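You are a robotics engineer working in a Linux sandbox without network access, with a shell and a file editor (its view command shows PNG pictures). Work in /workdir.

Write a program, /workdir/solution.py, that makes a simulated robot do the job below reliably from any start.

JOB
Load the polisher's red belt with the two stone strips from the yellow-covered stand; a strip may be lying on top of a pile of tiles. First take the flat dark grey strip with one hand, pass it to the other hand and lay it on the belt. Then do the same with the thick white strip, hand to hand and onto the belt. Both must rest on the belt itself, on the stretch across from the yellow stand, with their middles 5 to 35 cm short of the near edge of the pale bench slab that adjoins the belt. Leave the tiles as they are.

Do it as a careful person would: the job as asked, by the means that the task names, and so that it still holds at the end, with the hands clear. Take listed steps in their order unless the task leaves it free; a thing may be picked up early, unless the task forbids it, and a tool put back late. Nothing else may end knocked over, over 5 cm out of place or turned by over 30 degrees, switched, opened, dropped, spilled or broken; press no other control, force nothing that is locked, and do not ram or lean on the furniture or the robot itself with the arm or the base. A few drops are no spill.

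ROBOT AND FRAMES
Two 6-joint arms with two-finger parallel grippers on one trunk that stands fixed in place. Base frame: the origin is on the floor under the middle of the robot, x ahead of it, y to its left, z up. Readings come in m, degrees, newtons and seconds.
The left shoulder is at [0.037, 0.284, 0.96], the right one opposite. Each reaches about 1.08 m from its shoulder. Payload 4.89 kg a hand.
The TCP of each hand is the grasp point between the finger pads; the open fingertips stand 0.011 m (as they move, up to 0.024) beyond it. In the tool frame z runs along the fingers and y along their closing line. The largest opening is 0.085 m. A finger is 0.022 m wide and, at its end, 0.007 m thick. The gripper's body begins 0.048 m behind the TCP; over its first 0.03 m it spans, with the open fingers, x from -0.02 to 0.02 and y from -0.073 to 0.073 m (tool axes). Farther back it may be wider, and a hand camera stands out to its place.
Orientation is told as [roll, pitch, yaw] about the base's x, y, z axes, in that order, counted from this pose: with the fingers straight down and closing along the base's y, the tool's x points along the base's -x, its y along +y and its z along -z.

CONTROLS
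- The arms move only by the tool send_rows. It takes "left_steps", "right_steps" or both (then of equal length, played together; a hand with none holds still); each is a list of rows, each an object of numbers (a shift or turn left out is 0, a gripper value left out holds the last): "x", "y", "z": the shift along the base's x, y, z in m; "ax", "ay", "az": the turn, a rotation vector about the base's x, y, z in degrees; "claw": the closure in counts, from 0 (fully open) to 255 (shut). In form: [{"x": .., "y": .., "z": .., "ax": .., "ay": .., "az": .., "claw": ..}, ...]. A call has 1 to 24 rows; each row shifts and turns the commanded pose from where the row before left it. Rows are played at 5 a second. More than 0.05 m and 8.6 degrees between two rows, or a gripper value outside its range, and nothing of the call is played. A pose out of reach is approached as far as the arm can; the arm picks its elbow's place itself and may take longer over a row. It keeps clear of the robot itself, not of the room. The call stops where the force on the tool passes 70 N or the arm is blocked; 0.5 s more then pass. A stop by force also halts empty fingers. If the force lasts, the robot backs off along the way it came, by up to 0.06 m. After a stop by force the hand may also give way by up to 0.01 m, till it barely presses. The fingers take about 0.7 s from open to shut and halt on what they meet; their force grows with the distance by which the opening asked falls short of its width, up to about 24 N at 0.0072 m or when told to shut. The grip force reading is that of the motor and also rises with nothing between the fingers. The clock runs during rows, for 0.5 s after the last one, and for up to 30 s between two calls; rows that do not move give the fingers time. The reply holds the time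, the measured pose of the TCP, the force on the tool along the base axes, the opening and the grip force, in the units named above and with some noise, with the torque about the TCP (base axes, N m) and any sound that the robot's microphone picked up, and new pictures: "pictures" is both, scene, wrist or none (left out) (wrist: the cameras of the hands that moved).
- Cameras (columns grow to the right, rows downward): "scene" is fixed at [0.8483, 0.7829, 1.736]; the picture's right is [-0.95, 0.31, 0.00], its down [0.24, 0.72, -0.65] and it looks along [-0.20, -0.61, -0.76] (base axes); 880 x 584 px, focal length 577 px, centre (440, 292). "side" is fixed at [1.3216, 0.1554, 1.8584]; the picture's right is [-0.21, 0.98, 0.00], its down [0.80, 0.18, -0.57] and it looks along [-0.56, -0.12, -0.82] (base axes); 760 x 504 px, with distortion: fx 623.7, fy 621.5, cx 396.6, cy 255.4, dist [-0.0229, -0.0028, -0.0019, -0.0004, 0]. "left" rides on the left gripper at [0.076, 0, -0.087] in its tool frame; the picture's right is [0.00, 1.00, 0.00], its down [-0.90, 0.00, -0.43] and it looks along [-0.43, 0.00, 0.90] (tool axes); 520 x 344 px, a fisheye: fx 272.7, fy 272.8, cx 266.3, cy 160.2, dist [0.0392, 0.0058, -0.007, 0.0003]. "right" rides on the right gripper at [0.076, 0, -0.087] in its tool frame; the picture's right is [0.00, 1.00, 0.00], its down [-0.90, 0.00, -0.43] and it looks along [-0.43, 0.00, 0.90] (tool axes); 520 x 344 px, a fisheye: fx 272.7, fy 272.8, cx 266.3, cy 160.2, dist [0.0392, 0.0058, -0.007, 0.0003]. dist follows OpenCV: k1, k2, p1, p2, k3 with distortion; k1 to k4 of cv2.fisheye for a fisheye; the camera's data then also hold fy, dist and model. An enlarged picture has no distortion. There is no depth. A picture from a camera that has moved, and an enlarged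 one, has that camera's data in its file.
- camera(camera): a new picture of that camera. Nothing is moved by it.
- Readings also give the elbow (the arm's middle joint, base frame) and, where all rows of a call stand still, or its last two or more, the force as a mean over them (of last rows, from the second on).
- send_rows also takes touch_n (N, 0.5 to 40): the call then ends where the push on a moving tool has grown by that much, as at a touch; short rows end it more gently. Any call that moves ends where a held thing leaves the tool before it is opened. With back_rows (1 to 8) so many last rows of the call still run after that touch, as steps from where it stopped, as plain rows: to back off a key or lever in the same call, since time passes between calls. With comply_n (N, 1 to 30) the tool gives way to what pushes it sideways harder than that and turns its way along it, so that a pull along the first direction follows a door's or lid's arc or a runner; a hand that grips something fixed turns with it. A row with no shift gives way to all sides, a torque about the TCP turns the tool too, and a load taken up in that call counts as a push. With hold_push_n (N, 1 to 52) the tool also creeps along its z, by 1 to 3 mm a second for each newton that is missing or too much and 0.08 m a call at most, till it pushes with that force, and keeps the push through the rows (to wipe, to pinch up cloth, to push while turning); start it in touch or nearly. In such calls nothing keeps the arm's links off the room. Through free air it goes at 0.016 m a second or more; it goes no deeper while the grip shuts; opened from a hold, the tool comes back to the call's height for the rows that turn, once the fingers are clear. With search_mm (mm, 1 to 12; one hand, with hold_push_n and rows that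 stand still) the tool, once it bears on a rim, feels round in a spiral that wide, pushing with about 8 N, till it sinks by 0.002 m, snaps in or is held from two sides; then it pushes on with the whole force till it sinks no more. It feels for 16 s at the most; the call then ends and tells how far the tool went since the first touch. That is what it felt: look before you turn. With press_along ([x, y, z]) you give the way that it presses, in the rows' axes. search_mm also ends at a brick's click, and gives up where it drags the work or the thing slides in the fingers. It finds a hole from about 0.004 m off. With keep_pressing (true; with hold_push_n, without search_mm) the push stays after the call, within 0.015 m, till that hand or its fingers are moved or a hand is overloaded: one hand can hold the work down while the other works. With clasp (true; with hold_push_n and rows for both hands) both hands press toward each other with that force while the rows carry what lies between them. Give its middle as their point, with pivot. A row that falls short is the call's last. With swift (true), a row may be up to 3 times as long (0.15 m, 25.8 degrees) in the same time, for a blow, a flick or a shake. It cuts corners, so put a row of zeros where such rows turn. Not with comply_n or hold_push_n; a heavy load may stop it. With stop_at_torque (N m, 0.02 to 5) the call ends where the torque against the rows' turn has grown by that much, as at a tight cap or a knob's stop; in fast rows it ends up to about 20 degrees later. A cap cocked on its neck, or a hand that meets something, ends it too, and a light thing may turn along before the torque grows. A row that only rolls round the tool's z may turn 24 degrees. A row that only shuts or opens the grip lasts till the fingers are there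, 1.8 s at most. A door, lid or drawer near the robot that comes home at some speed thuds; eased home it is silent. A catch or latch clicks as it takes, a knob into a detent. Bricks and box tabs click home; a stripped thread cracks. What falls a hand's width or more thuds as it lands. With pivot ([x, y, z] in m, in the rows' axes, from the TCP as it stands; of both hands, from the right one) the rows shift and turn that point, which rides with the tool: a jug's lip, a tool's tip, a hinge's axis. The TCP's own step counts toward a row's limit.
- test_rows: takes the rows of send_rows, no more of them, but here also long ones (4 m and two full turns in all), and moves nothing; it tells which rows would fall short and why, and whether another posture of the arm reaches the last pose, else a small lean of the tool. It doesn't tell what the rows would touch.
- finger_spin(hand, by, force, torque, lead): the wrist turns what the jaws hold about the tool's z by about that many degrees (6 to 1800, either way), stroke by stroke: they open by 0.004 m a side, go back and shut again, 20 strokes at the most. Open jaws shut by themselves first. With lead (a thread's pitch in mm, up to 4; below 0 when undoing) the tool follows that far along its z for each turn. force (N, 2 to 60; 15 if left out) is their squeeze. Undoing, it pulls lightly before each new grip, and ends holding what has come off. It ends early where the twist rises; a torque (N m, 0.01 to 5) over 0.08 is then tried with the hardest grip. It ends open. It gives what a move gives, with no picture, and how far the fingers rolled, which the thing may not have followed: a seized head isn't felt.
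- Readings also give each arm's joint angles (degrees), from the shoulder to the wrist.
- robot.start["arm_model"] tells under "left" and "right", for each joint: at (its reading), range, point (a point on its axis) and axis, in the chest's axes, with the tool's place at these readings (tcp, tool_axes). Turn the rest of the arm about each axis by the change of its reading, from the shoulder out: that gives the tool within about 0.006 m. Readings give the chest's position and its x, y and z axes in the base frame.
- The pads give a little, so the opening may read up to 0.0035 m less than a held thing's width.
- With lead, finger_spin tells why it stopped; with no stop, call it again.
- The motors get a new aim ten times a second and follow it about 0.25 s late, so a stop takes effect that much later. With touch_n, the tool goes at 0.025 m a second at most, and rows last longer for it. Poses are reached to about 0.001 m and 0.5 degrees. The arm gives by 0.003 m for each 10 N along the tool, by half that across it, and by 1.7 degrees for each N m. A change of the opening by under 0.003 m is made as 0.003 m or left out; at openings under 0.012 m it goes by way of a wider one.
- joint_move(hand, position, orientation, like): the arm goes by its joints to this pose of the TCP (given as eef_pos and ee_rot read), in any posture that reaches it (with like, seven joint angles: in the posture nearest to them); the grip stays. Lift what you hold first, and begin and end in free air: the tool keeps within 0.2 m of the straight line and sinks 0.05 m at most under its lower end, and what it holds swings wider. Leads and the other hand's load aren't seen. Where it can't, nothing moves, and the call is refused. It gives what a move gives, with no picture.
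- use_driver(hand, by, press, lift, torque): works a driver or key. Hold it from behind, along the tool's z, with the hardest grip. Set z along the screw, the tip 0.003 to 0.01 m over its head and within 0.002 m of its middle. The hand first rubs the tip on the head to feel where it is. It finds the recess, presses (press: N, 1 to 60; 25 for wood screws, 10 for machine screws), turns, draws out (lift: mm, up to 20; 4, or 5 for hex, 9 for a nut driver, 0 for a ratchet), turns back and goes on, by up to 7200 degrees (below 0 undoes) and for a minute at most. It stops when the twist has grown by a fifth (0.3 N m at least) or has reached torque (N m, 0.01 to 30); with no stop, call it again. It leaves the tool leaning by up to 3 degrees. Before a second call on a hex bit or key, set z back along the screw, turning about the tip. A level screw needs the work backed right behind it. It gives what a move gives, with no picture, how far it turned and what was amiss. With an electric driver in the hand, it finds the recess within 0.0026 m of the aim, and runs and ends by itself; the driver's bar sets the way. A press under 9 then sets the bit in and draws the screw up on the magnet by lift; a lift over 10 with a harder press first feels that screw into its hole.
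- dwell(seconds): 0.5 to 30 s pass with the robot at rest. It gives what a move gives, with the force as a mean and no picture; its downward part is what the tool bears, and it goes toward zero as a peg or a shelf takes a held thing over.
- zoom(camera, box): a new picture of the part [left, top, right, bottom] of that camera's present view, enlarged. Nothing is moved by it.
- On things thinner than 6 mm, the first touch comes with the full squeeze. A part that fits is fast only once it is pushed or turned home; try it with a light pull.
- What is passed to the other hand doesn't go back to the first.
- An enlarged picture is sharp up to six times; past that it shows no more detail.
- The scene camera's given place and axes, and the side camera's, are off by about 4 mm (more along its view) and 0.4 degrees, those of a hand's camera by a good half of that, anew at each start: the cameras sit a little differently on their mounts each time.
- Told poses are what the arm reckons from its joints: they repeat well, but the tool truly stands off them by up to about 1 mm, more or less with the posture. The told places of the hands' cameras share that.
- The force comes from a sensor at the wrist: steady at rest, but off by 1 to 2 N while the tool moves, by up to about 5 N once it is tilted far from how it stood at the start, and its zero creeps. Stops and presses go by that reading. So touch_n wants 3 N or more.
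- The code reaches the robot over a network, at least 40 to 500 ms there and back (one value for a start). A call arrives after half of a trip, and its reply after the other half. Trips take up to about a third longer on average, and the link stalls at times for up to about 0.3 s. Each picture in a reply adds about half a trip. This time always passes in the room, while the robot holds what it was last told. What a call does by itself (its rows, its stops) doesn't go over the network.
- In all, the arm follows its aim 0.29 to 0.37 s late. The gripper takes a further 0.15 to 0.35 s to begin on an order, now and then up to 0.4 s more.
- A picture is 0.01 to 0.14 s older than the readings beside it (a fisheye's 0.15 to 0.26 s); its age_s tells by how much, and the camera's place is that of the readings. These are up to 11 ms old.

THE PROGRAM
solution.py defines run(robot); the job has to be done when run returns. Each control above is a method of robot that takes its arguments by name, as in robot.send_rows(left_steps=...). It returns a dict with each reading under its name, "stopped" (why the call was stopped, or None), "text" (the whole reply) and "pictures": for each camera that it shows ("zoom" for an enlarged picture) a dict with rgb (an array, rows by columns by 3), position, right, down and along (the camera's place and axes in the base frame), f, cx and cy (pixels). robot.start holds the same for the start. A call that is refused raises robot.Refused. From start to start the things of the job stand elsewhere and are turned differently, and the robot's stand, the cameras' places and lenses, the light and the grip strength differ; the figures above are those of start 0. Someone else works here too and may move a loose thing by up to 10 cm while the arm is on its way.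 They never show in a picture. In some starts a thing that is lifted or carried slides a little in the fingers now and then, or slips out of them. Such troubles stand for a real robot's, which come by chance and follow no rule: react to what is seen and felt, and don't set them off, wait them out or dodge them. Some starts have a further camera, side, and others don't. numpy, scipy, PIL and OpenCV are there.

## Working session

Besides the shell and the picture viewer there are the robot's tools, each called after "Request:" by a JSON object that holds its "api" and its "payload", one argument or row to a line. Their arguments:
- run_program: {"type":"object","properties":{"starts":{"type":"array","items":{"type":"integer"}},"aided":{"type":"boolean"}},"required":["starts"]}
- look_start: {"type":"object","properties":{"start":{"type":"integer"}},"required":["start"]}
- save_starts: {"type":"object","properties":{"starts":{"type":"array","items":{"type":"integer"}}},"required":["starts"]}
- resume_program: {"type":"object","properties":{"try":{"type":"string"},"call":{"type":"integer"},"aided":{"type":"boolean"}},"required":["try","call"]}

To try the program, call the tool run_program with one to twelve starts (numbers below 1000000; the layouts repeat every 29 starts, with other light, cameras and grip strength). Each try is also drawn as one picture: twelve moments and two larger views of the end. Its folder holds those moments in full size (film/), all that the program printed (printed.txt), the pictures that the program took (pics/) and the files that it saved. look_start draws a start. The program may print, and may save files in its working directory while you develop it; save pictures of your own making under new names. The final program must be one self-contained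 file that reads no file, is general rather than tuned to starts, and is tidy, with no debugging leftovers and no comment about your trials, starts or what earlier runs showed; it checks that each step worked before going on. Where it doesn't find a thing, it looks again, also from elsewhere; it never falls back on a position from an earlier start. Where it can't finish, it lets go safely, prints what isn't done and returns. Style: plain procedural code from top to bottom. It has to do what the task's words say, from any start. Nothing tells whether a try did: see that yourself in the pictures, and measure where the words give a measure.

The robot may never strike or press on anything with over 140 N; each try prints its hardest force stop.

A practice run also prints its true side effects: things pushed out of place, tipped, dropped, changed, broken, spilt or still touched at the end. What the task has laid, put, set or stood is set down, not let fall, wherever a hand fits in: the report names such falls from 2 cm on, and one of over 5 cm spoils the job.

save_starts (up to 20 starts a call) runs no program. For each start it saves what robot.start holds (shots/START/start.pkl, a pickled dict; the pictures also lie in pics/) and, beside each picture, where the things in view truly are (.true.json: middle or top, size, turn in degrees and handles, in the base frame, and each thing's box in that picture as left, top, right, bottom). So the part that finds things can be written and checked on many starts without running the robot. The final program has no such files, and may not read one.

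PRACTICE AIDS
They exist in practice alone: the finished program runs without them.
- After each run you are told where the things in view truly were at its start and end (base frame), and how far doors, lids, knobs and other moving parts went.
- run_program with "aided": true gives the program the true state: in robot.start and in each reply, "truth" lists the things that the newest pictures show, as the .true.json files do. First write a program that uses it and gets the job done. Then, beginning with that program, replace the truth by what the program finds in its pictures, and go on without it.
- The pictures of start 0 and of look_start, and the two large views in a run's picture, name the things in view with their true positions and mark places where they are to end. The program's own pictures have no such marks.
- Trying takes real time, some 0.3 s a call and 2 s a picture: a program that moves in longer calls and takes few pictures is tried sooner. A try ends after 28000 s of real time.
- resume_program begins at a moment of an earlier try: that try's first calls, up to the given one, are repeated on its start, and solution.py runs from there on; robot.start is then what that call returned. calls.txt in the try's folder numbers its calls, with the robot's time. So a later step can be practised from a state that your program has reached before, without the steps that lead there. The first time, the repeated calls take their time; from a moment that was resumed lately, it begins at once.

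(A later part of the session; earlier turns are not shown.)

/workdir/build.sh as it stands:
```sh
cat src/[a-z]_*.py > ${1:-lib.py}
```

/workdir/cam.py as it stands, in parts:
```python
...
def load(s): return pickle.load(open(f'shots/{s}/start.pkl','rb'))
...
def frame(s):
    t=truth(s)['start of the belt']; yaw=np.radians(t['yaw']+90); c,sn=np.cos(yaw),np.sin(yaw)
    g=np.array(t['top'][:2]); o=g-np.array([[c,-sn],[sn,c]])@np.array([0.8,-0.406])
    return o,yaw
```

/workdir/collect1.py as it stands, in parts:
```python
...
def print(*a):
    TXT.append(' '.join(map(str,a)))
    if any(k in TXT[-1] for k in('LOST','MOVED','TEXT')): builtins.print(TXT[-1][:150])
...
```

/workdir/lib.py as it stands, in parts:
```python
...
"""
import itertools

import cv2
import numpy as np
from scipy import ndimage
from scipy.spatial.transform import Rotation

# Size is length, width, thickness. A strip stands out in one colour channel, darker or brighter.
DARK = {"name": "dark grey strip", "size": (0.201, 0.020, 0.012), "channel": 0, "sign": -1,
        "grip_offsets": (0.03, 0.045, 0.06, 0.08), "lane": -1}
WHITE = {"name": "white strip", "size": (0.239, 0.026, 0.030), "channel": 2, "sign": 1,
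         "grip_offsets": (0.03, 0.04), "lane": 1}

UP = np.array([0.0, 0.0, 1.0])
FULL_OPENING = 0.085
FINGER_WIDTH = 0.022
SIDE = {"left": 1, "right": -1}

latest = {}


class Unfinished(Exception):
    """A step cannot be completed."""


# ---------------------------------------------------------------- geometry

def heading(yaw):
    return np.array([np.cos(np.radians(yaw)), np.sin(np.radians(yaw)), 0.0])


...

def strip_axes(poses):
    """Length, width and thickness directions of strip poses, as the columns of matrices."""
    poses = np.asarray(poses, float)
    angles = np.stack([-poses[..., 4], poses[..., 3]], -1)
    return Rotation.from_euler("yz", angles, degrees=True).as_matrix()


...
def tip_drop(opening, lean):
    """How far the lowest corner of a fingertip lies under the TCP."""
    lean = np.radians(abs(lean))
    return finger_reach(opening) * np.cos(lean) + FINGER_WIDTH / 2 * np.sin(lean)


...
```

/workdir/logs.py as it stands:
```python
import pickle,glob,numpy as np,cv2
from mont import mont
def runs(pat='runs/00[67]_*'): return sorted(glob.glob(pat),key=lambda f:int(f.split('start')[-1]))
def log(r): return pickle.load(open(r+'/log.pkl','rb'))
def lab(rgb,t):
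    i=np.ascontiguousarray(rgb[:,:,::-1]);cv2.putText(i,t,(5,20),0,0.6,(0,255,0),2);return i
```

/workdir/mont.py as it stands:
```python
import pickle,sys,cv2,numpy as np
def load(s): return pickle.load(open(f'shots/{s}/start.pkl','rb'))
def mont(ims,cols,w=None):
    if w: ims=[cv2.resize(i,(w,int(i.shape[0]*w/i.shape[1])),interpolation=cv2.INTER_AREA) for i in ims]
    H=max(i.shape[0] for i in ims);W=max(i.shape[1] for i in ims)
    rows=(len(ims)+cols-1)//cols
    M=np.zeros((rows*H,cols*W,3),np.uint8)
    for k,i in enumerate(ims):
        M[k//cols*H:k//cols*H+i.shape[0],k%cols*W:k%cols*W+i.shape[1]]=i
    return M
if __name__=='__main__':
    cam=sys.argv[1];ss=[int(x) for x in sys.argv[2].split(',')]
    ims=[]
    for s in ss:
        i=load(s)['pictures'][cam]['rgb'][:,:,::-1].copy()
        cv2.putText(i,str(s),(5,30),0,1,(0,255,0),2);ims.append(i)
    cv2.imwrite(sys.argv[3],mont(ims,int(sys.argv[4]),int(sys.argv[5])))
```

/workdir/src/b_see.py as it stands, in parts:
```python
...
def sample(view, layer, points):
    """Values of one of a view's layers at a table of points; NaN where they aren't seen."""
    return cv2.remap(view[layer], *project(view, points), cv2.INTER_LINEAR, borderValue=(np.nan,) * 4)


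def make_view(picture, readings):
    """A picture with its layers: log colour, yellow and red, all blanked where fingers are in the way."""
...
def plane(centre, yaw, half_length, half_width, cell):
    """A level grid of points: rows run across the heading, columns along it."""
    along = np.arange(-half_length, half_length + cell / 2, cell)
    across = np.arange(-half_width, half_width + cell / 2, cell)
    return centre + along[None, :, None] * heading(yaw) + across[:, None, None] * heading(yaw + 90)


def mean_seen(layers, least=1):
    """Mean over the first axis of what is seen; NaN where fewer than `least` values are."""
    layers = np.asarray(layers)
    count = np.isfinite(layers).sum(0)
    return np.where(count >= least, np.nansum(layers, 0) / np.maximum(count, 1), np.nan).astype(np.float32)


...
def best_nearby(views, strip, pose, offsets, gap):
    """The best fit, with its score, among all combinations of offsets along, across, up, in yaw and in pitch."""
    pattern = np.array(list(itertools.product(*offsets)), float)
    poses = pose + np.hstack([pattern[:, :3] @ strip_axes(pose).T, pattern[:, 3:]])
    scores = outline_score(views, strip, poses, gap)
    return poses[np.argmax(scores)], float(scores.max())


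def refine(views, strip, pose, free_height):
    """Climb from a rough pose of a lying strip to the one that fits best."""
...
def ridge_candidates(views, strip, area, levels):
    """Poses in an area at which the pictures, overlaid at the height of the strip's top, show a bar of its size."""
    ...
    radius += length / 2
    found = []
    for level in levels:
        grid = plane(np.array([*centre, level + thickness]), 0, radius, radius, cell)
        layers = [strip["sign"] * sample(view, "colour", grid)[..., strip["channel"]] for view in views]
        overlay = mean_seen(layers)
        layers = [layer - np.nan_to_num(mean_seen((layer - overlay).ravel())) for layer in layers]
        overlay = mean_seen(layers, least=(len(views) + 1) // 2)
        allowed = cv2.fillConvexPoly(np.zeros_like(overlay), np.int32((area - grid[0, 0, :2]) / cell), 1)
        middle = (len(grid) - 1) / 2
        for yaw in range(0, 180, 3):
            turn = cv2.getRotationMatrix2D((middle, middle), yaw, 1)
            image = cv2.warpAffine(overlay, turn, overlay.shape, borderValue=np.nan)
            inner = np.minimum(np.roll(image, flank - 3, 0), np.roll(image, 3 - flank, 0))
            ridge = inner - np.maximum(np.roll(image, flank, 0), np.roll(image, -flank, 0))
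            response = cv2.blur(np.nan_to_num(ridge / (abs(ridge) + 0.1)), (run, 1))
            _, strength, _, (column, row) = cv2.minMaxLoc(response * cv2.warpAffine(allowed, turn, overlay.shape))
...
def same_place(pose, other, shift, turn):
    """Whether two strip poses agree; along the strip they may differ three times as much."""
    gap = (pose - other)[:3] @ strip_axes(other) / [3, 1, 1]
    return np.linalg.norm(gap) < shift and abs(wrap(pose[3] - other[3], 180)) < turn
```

```bash
cd /workdir; python - <<'E'
s=open('src/a_head.py').read()
i=s.index('import itertools');j=s.index('class Unfinished')
s=s[:i]+'''import itertools

import cv2
import numpy as np
from scipy import ndimage
from scipy.spatial import cKDTree
from scipy.spatial.transform import Rotation

# Size is length, width, thickness. Each strip stands out, darker or brighter, in one colour channel.
# The lane is its distance from the belt's centre line, counted toward the stand.
DARK = {"name": "dark grey strip", "size": (0.201, 0.020, 0.012), "channel": 0, "sign": -1,
        "least_score": 0.48, "grip_offsets": (0.03, 0.045, 0.06, 0.075), "lane": -0.026}
WHITE = {"name": "white strip", "size": (0.239, 0.026, 0.030), "channel": 2, "sign": 1,
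         "least_score": 0.41, "grip_offsets": (0.03, 0.04), "lane": 0.024}

UP = np.array([0.0, 0.0, 1.0])
SIDE = {"left": 1, "right": -1}
SHOULDER_Y = 0.284
FULL_OPENING = 0.085
LEAN = 18.0            # leaning apart, both hands fit on one strip
TAKER_OFFSET = 0.03    # the second hand grips this far from the strip's middle
TAKER_DEPTH = 0.003    # and its fingertips reach this far under the strip
PASS_AHEAD = 0.52      # the strips change hands this far in front of the robot

latest = {}


'''+s[j:]
s=s.replace("FINGER_WIDTH / 2 * np.sin(lean)","0.011 * np.sin(lean)")
s=s.replace('''def strip_axes(poses):''','''def shifted(pose, shift):
    return np.array([*(pose[:3] + shift), *pose[3:]])


def strip_axes(poses):''')
open('src/a_head.py','w').write(s)
s=open('src/b_see.py').read()
s=s.replace('''def mean_seen(layers''','''def inside(area, grid):
    """Which points of a grid along the base's axes lie in a convex area."""
    corners = np.round((area - grid[0, 0, :2]) / (grid[0, 1, 0] - grid[0, 0, 0])).astype(np.int32)
    return cv2.fillConvexPoly(np.zeros(grid.shape[:2], np.uint8), corners, 1)


def mean_seen(layers''')
s=s.replace("allowed = cv2.fillConvexPoly(np.zeros_like(overlay), np.int32((area - grid[0, 0, :2]) / cell), 1)","allowed = inside(area, grid)")
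s+='''

def find_strip(views, strip, area, levels):
    """The pose of a strip that lies in an area on one of the levels, or None."""
    fits = [refine(views, strip, pose, len(levels) > 1) for pose in ridge_candidates(views, strip, area, levels)]
    pose, score = max(fits, key=lambda fit: fit[1])
    return pose if score >= strip["least_score"] else None


def still_there(view, strip, pose):
    """A strip's pose, corrected by a close look; None if it no longer lies there."""
    seen, score = refine([view], strip, pose, False)
    return seen if score >= strip["least_score"] and same_place(seen, pose, 0.012, 5) else None


def held_pose(before, after, strip, expected):
    """How a strip sits in the fingers, from two pictures of one place: without it and with it."""
    change = after["colour"] - before["colour"]
    change = np.sqrt(((change - np.nanmedian(change, (0, 1))) ** 2).mean(-1, keepdims=True))
    views = [dict(after, colour=(change / (change + 0.06)).repeat(3, -1))]
    pose, _ = best_nearby(views, strip, expected, (np.arange(-0.04, 0.041, 0.008), [0], np.arange(-0.03, 0.01, 0.002),
                                                   [0], np.arange(-30, 9, 1.5)), 0.004)
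    pose, score = best_nearby(views, strip, pose, (np.arange(-0.008, 0.009, 0.002), [0], np.arange(-0.004, 0.0041, 0.001),
                                                   [0], np.arange(-2, 2.1, 0.5)), 0.0025)
    return pose, score
'''
open('src/b_see.py','w').write(s)
E
cat > src/c_room.py <<'E'


# ---------------------------------------------------------------- finding the belt, the slab and the stand

def best_level(views, layer, centre, radius, levels):
    """The height at which the patches of a colour cover each other best in the pictures."""
    def agreement(level):
        grid = plane(np.array([*centre[:2], level]), 0, radius, radius, radius / 100)
        layers = np.array([sample(view, layer, grid) for view in views])
        count, total = np.isfinite(layers).sum(0), np.nansum(layers, 0)
        return (total ** 2 - np.nansum(layers ** 2, 0)).sum() / ((total * (count - 1)).sum() + 1)
    return float(max(levels, key=agreement))


def largest_patch(views, layer, centre, radius, bridge):
    """Points of the largest patch of a colour at the height of `centre`; gaps of `bridge` cm don't part it."""
    grid = plane(centre, 0, radius, radius, 0.01)
    covered = mean_seen([sample(view, layer, grid) for view in views], least=min(2, len(views))) > 0.6
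    labels = ndimage.label(ndimage.binary_dilation(covered, iterations=bridge // 2))[0] * covered
    sizes = np.bincount(labels.ravel(), minlength=2)[1:]
    return grid[labels == np.argmax(sizes) + 1] if sizes.max() > 150 else None


def long_axis(points):
    """Heading of the length of a patch, pointing away from the robot."""
    middle = points.mean(0)
    axis = np.linalg.svd(points - middle, full_matrices=False)[2][0]
    axis *= np.sign(axis[:2] @ middle[:2])
    return np.degrees(np.arctan2(axis[1], axis[0]))


def rough_layout(views):
    """Patches of the belt and of the stand, or None."""
    centre = np.array([0.4, 0.0, 0.0])
    centre[2] = best_level(views, "red", centre, 1.2, np.arange(0.6, 1.05, 0.01))
    belt = largest_patch(views, "red", centre, 0.9, 4)
    stand = largest_patch(views, "yellow", centre, 0.9, 8)
    return None if belt is None or stand is None else (belt, stand)


def fit_belt(views, centre, yaw):
    """A point on the centre line of the belt's top and the belt's heading, or None."""
    level = best_level(views, "red", centre, 0.25, centre[2] + np.arange(-0.04, 0.04, 0.002))
    grid = plane(np.array([*centre[:2], level]), yaw, 0.25, 0.12, 0.002)
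    red = mean_seen([sample(view, "red", grid) for view in views]) > 0.5
    widths = red.sum(0)
    whole = (abs(widths - np.percentile(widths, 70)) <= 1.5) & (widths > 40)
    if whole.sum() < 100:
        return None
    middles = (grid * red[..., None]).sum(0)[whole] / widths[whole, None]
    return middles.mean(0), long_axis(middles)


def slab_edge(views, start, yaw, toward):
    """How far along the belt from `start` the dark floor beside it gives way to the pale slab, or None."""
    cell, span = 0.005, 20
    band = plane(start + 0.22 * toward - 0.03 * UP, yaw, 0.7, 0.04, cell)
    kernel = np.repeat([1.0, -1.0], span) / span
    profiles = [mean_seen(sample(view, "colour", band).min(-1)) for view in views]
    steps = np.nan_to_num(mean_seen([np.convolve(profile, kernel, "same") for profile in profiles], least=2))
    distances = (band.mean(0) - start) @ heading(yaw)
    steps[(distances < 0) | (distances > 0.6)] = 0
    return distances[np.argmax(steps)] if steps.max() > 0.25 else None


def obstacle_points(views, area, base, top):
    """Points of whatever may stand on the stand: a line of sight that ends on yellow passes through free air."""
    centre, radius = cv2.minEnclosingCircle(area)
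    grid = plane(np.array([*centre, base]), 0, radius, radius, 0.007)
    solid = inside(area, grid) > 0
    points = [np.empty((0, 3))]
    for rise in np.arange(0.012, top - base, 0.01):
        layer = grid + UP * rise
        solid &= np.nan_to_num([sample(view, "yellow", layer) for view in views]).max(0) < 0.9
        solid = ndimage.binary_opening(solid, np.ones((6, 6)))
        points.append(layer[solid])
    return np.vstack(points)
E
sh build.sh; cat > t2.py <<'E'
from lib import *
import cam,time
for s in range(40):
    d=cam.load(s);o,yaw=cam.frame(s);yaw=np.degrees(yaw);U=heading(yaw);V=heading(yaw+90);O=np.r_[o,0]
    out=[]
    for cams in (('scene','left','right'),('scene','side','left','right')):
        t=time.time();views=[make_view(d['pictures'][c],d) for c in cams if c in d['pictures']]
        r=rough_layout(views)
        if r is None: out.append('NONE');continue
        b,st=r;bu=(b-O)@U;su=(st-O)@U;sv=(st-O)@V
        out.append('z%.2f v%.3f yaw%4.1f | n%4d u%.2f-%.2f v%.2f-%.2f %.2f'%(b[0,2],((b-O)@V).mean(),long_axis(b)-yaw,len(st),su.min(),su.max(),sv.min(),sv.max(),np.median(sv)))
    print(s,' || '.join(out))
E
python t2.py
cat > t3.py <<'E'
from logs import *
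from lib import *
import cam
for r in runs():
    s=int(r.split('start')[-1]);o,yaw=cam.frame(s);yaw=np.degrees(yaw);U=heading(yaw);V=heading(yaw+90);O=np.r_[o,0]
    L=log(r);S=[e for e in L if e['tag']=='survey']
    views=[make_view(e['pics']['right'],e['read']) for e in S]
    st=[make_view(p,L[0]['read']) for p in L[0]['pics'].values()]
    c,y=fit_belt(views,O+0.8*U-0.41*V+0.83*UP,yaw+1)
    c0=c+(0.63-(c-O)@U)*heading(y)
    lv=[make_view(e['pics']['left'],e['read']) for e in S]
    z=best_level(lv,'yellow',O+0.8*U+0.46*V,0.3,np.arange(0.74,0.9,0.004))
    print(s,'v %.3f z %.3f yaw %.1f'%((c-O)@V,c[2],y-yaw),[None if e is None else round(e+0.63,3) for e in (slab_edge(vv,c0,y,V) for vv in (views,st,views+st))],'stand z %.3f'%z)
E
python t3.py
```

```text
0 z0.83 v-0.415 yaw 0.2 | n 295 u0.61-0.83 v0.21-0.56 0.33 || z0.83 v-0.414 yaw 0.0 | n 418 u0.65-1.04 v0.27-0.56 0.37
1 z0.82 v-0.419 yaw-0.0 | n 364 u0.61-1.00 v0.23-0.56 0.34 || z0.82 v-0.421 yaw-0.8 | n 299 u0.63-1.04 v0.32-0.57 0.40
2 z0.82 v-0.416 yaw 0.6 | n 306 u0.61-0.92 v0.23-0.43 0.31 || z0.82 v-0.419 yaw-0.1 | n 619 u0.65-1.14 v0.24-0.56 0.33
3 z0.83 v-0.413 yaw 0.7 | n 308 u0.61-0.93 v0.18-0.39 0.28 || z0.83 v-0.413 yaw-0.1 | n 474 u0.66-1.13 v0.22-0.54 0.32
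4 z0.82 v-0.413 yaw 0.5 | n 543 u0.61-0.97 v0.11-0.52 0.30 || z0.83 v-0.413 yaw-0.1 | n 473 u0.65-1.23 v0.23-0.54 0.35
5 z0.82 v-0.417 yaw-0.4 | n 362 u0.61-1.05 v0.23-0.57 0.33 || z0.82 v-0.420 yaw-0.7 | n 539 u0.66-1.14 v0.26-0.57 0.34
6 z0.82 v-0.415 yaw 0.1 | n 398 u0.61-0.99 v0.23-0.49 0.32 || z0.82 v-0.415 yaw 0.1 | n1168 u0.66-1.25 v0.18-0.60 0.32
7 z0.83 v-0.415 yaw 0.1 | n 454 u0.61-0.99 v0.20-0.49 0.32 || z0.83 v-0.414 yaw 0.4 | n1391 u0.64-1.22 v0.08-0.60 0.31
8 z0.83 v-0.409 yaw-1.2 | n 323 u0.62-0.95 v0.20-0.56 0.29 || z0.83 v-0.413 yaw-0.1 | n 504 u0.65-1.17 v0.23-0.55 0.33
9 z0.82 v-0.414 yaw 0.4 | n 428 u0.60-0.92 v0.20-0.55 0.33 || z0.82 v-0.414 yaw 0.3 | n 701 u0.66-1.10 v0.22-0.61 0.33
10 z0.83 v-0.414 yaw 0.5 | n 527 u0.60-0.99 v0.20-0.50 0.32 || z0.82 v-0.414 yaw 0.1 | n 783 u0.66-1.24 v0.23-0.56 0.35
11 z0.83 v-0.418 yaw-0.1 | n 313 u0.63-0.95 v0.22-0.55 0.31 || z0.83 v-0.421 yaw-0.3 | n 400 u0.64-1.04 v0.27-0.56 0.34
12 z0.84 v-0.405 yaw-0.7 | n 432 u0.62-1.02 v0.23-0.54 0.34 || z0.83 v-0.413 yaw 0.1 | n 482 u0.66-1.08 v0.24-0.61 0.33
13 z0.83 v-0.413 yaw 1.1 | n 403 u0.61-0.91 v0.14-0.45 0.30 || z0.83 v-0.415 yaw-0.0 | n 515 u0.63-1.15 v0.22-0.52 0.33
14 z0.82 v-0.416 yaw 0.3 | n 354 u0.61-0.81 v0.24-0.56 0.39 || z0.83 v-0.414 yaw-0.2 | n 697 u0.64-1.23 v0.24-0.53 0.36
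15 z0.83 v-0.413 yaw 0.3 | n 488 u0.59-0.94 v0.19-0.51 0.31 || z0.82 v-0.414 yaw 0.2 | n 638 u0.65-1.24 v0.23-0.56 0.34
16 NONE || z0.83 v-0.412 yaw 0.4 | n 846 u0.64-1.16 v0.05-0.49 0.27
17 z0.82 v-0.417 yaw-0.4 | n 310 u0.61-0.98 v0.22-0.55 0.33 || z0.83 v-0.414 yaw 0.3 | n 475 u0.66-1.11 v0.23-0.54 0.33
18 z0.82 v-0.419 yaw-0.5 | n 387 u0.62-0.87 v0.24-0.56 0.37 || z0.83 v-0.408 yaw-0.7 | n 560 u0.66-1.25 v0.24-0.56 0.35
19 z0.83 v-0.415 yaw 0.0 | n 528 u0.66-1.05 v0.12-0.51 0.30 || z0.83 v-0.415 yaw 0.2 | n1214 u0.67-1.25 v0.18-0.61 0.32
20 z0.83 v-0.414 yaw 0.8 | n 463 u0.60-0.93 v0.19-0.51 0.31 || z0.83 v-0.415 yaw-0.2 | n 455 u0.65-1.08 v0.21-0.55 0.33
21 z0.83 v-0.414 yaw 0.3 | n 299 u0.62-0.91 v0.19-0.41 0.31 || z0.83 v-0.414 yaw 0.0 | n 399 u0.65-1.09 v0.23-0.56 0.34
22 z0.83 v-0.414 yaw 0.0 | n 479 u0.61-1.03 v0.23-0.54 0.34 || z0.83 v-0.414 yaw 0.0 | n 633 u0.65-1.14 v0.23-0.52 0.33
23 z0.82 v-0.415 yaw 0.1 | n 351 u0.61-0.96 v0.22-0.56 0.35 || z0.82 v-0.414 yaw 0.2 | n 507 u0.65-1.13 v0.24-0.54 0.34
24 z0.83 v-0.414 yaw 0.3 | n 462 u0.61-0.94 v0.19-0.51 0.30 || z0.83 v-0.414 yaw 0.2 | n1411 u0.64-1.23 v0.10-0.60 0.31
25 z0.83 v-0.415 yaw 0.2 | n 507 u0.64-0.99 v0.06-0.53 0.28 || z0.83 v-0.414 yaw 0.4 | n1506 u0.64-1.23 v0.12-0.61 0.32
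26 z0.82 v-0.414 yaw 0.1 | n 540 u0.62-1.03 v0.19-0.50 0.32 || z0.82 v-0.415 yaw 0.3 | n 504 u0.65-1.06 v0.22-0.56 0.33
27 z0.82 v-0.421 yaw-0.4 | n 345 u0.60-0.92 v0.22-0.46 0.32 || z0.82 v-0.416 yaw-0.1 | n1505 u0.66-1.25 v0.14-0.62 0.33
28 z0.82 v-0.414 yaw 0.5 | n 499 u0.60-0.95 v0.20-0.53 0.32 || z0.83 v-0.414 yaw 0.1 | n1244 u0.67-1.24 v0.16-0.59 0.31
29 z0.82 v-0.415 yaw 0.0 | n 491 u0.61-1.10 v0.23-0.50 0.33 || z0.82 v-0.418 yaw-0.3 | n 542 u0.65-1.12 v0.25-0.55 0.34
30 z0.83 v-0.408 yaw-0.5 | n 481 u0.61-1.05 v0.19-0.48 0.31 || z0.84 v-0.410 yaw-0.3 | n 524 u0.66-1.18 v0.22-0.55 0.33
31 z0.82 v-0.419 yaw 1.5 | n 318 u0.61-0.93 v0.22-0.41 0.31 || z0.82 v-0.421 yaw-0.2 | n 637 u0.67-1.14 v0.25-0.63 0.34
32 z0.83 v-0.413 yaw-0.1 | n 388 u0.60-0.92 v0.19-0.45 0.30 || z0.83 v-0.414 yaw-0.2 | n 648 u0.65-1.23 v0.21-0.53 0.35
33 z0.83 v-0.406 yaw 1.3 | n 567 u0.60-1.00 v0.17-0.55 0.32 || z0.83 v-0.405 yaw 0.1 | n 727 u0.63-1.14 v0.21-0.55 0.33
34 z0.84 v-0.404 yaw-0.2 | n 218 u0.66-0.82 v0.23-0.54 0.34 || z0.83 v-0.416 yaw 0.1 | n 660 u0.65-1.24 v0.23-0.55 0.36
35 z0.83 v-0.415 yaw 0.2 | n 683 u0.65-1.06 v0.00-0.45 0.25 || z0.83 v-0.415 yaw-0.1 | n 329 u0.65-1.07 v0.21-0.56 0.33
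36 z0.82 v-0.410 yaw-0.6 | n 445 u0.61-0.84 v0.19-0.56 0.34 || z0.82 v-0.413 yaw-0.4 | n 802 u0.64-1.24 v0.23-0.56 0.37
37 z0.82 v-0.420 yaw 0.3 | n 519 u0.61-0.98 v0.15-0.51 0.30 || z0.83 v-0.416 yaw-0.1 | n1333 u0.64-1.22 v0.13-0.59 0.31
38 z0.83 v-0.415 yaw 0.0 | n 470 u0.60-0.97 v0.17-0.47 0.31 || z0.83 v-0.414 yaw 0.1 | n 582 u0.64-1.23 v0.21-0.56 0.35
39 z0.83 v-0.406 yaw-0.0 | n 410 u0.60-0.92 v0.20-0.53 0.31 || z0.83 v-0.408 yaw 0.2 | n1495 u0.64-1.23 v0.11-0.62 0.32
1 v -0.414 z 0.830 yaw -0.1 [np.float64(1.005), np.float64(1.03), np.float64(1.03)] stand z 0.808
2 v -0.419 z 0.818 yaw -0.0 [np.float64(1.02), np.float64(1.035), np.float64(1.035)] stand z 0.804
3 v -0.418 z 0.824 yaw -0.1 [np.float64(1.02), np.float64(1.045), np.float64(1.04)] stand z 0.804
5 v -0.416 z 0.826 yaw 0.0 [np.float64(1.015), np.float64(0.985), np.float64(1.035)] stand z 0.804
6 v -0.418 z 0.818 yaw -0.0 [np.float64(1.025), np.float64(1.035), np.float64(1.035)] stand z 0.804
7 v -0.413 z 0.822 yaw -0.1 [np.float64(1.015), np.float64(1.04), np.float64(1.035)] stand z 0.808
8 v -0.416 z 0.822 yaw -0.1 [np.float64(1.02), np.float64(1.045), np.float64(1.03)] stand z 0.808
9 v -0.416 z 0.830 yaw -0.3 [np.float64(1.004), np.float64(1.034), np.float64(1.034)] stand z 0.804
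10 v -0.419 z 0.818 yaw -0.2 [np.float64(1.024), np.float64(1.034), np.float64(1.034)] stand z 0.800
11 v -0.414 z 0.828 yaw -0.3 [np.float64(1.004), np.float64(1.029), np.float64(1.019)] stand z 0.804
12 v -0.415 z 0.826 yaw -0.1 [np.float64(1.015), np.float64(1.035), np.float64(1.025)] stand z 0.804
13 v -0.413 z 0.824 yaw -0.0 [np.float64(1.01), np.float64(1.025), np.float64(1.02)] stand z 0.804
14 v -0.416 z 0.816 yaw -0.2 [np.float64(1.019), np.float64(1.034), np.float64(1.029)] stand z 0.792
15 v -0.415 z 0.824 yaw -0.4 [np.float64(1.009), np.float64(1.034), np.float64(1.034)] stand z 0.800
16 v -0.418 z 0.828 yaw 0.1 [np.float64(1.0), np.float64(1.035), np.float64(1.03)] stand z 0.796
17 v -0.416 z 0.832 yaw -0.2 [np.float64(1.009), np.float64(1.039), np.float64(1.034)] stand z 0.804
18 v -0.416 z 0.818 yaw -0.4 [np.float64(1.023), np.float64(1.038), np.float64(1.033)] stand z 0.800
19 v -0.413 z 0.816 yaw -0.0 [np.float64(1.02), np.float64(1.01), np.float64(1.035)] stand z 0.792
```

```bash
cd /workdir; cat > t6.py <<'E'
from lib import *
import cam
from mont import mont
d=cam.load(16);views=[make_view(d['pictures'][c],d) for c in ('scene','left','right')]
c=np.array([0.4,0,0.]);c[2]=best_level(views,'red',c,1.2,np.arange(0.6,1.05,0.01));print(c)
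for l,b in(('red',4),('yellow',8)):
    p=largest_patch(views,l,c,0.9,b);print(l,None if p is None else (len(p),p.mean(0)))
g=plane(c,0,0.9,0.9,0.005)
cv2.imwrite('v/m1.png',mont([np.nan_to_num(np.exp(sample(v,'colour',g))-12).clip(0,255).astype(np.uint8)[:,:,::-1] for v in views],3))
E
python t6.py
```

```text
[0.4  0.   0.83]
red (545, array([0.70598165, 0.05168807, 0.83      ]))
yellow None
```

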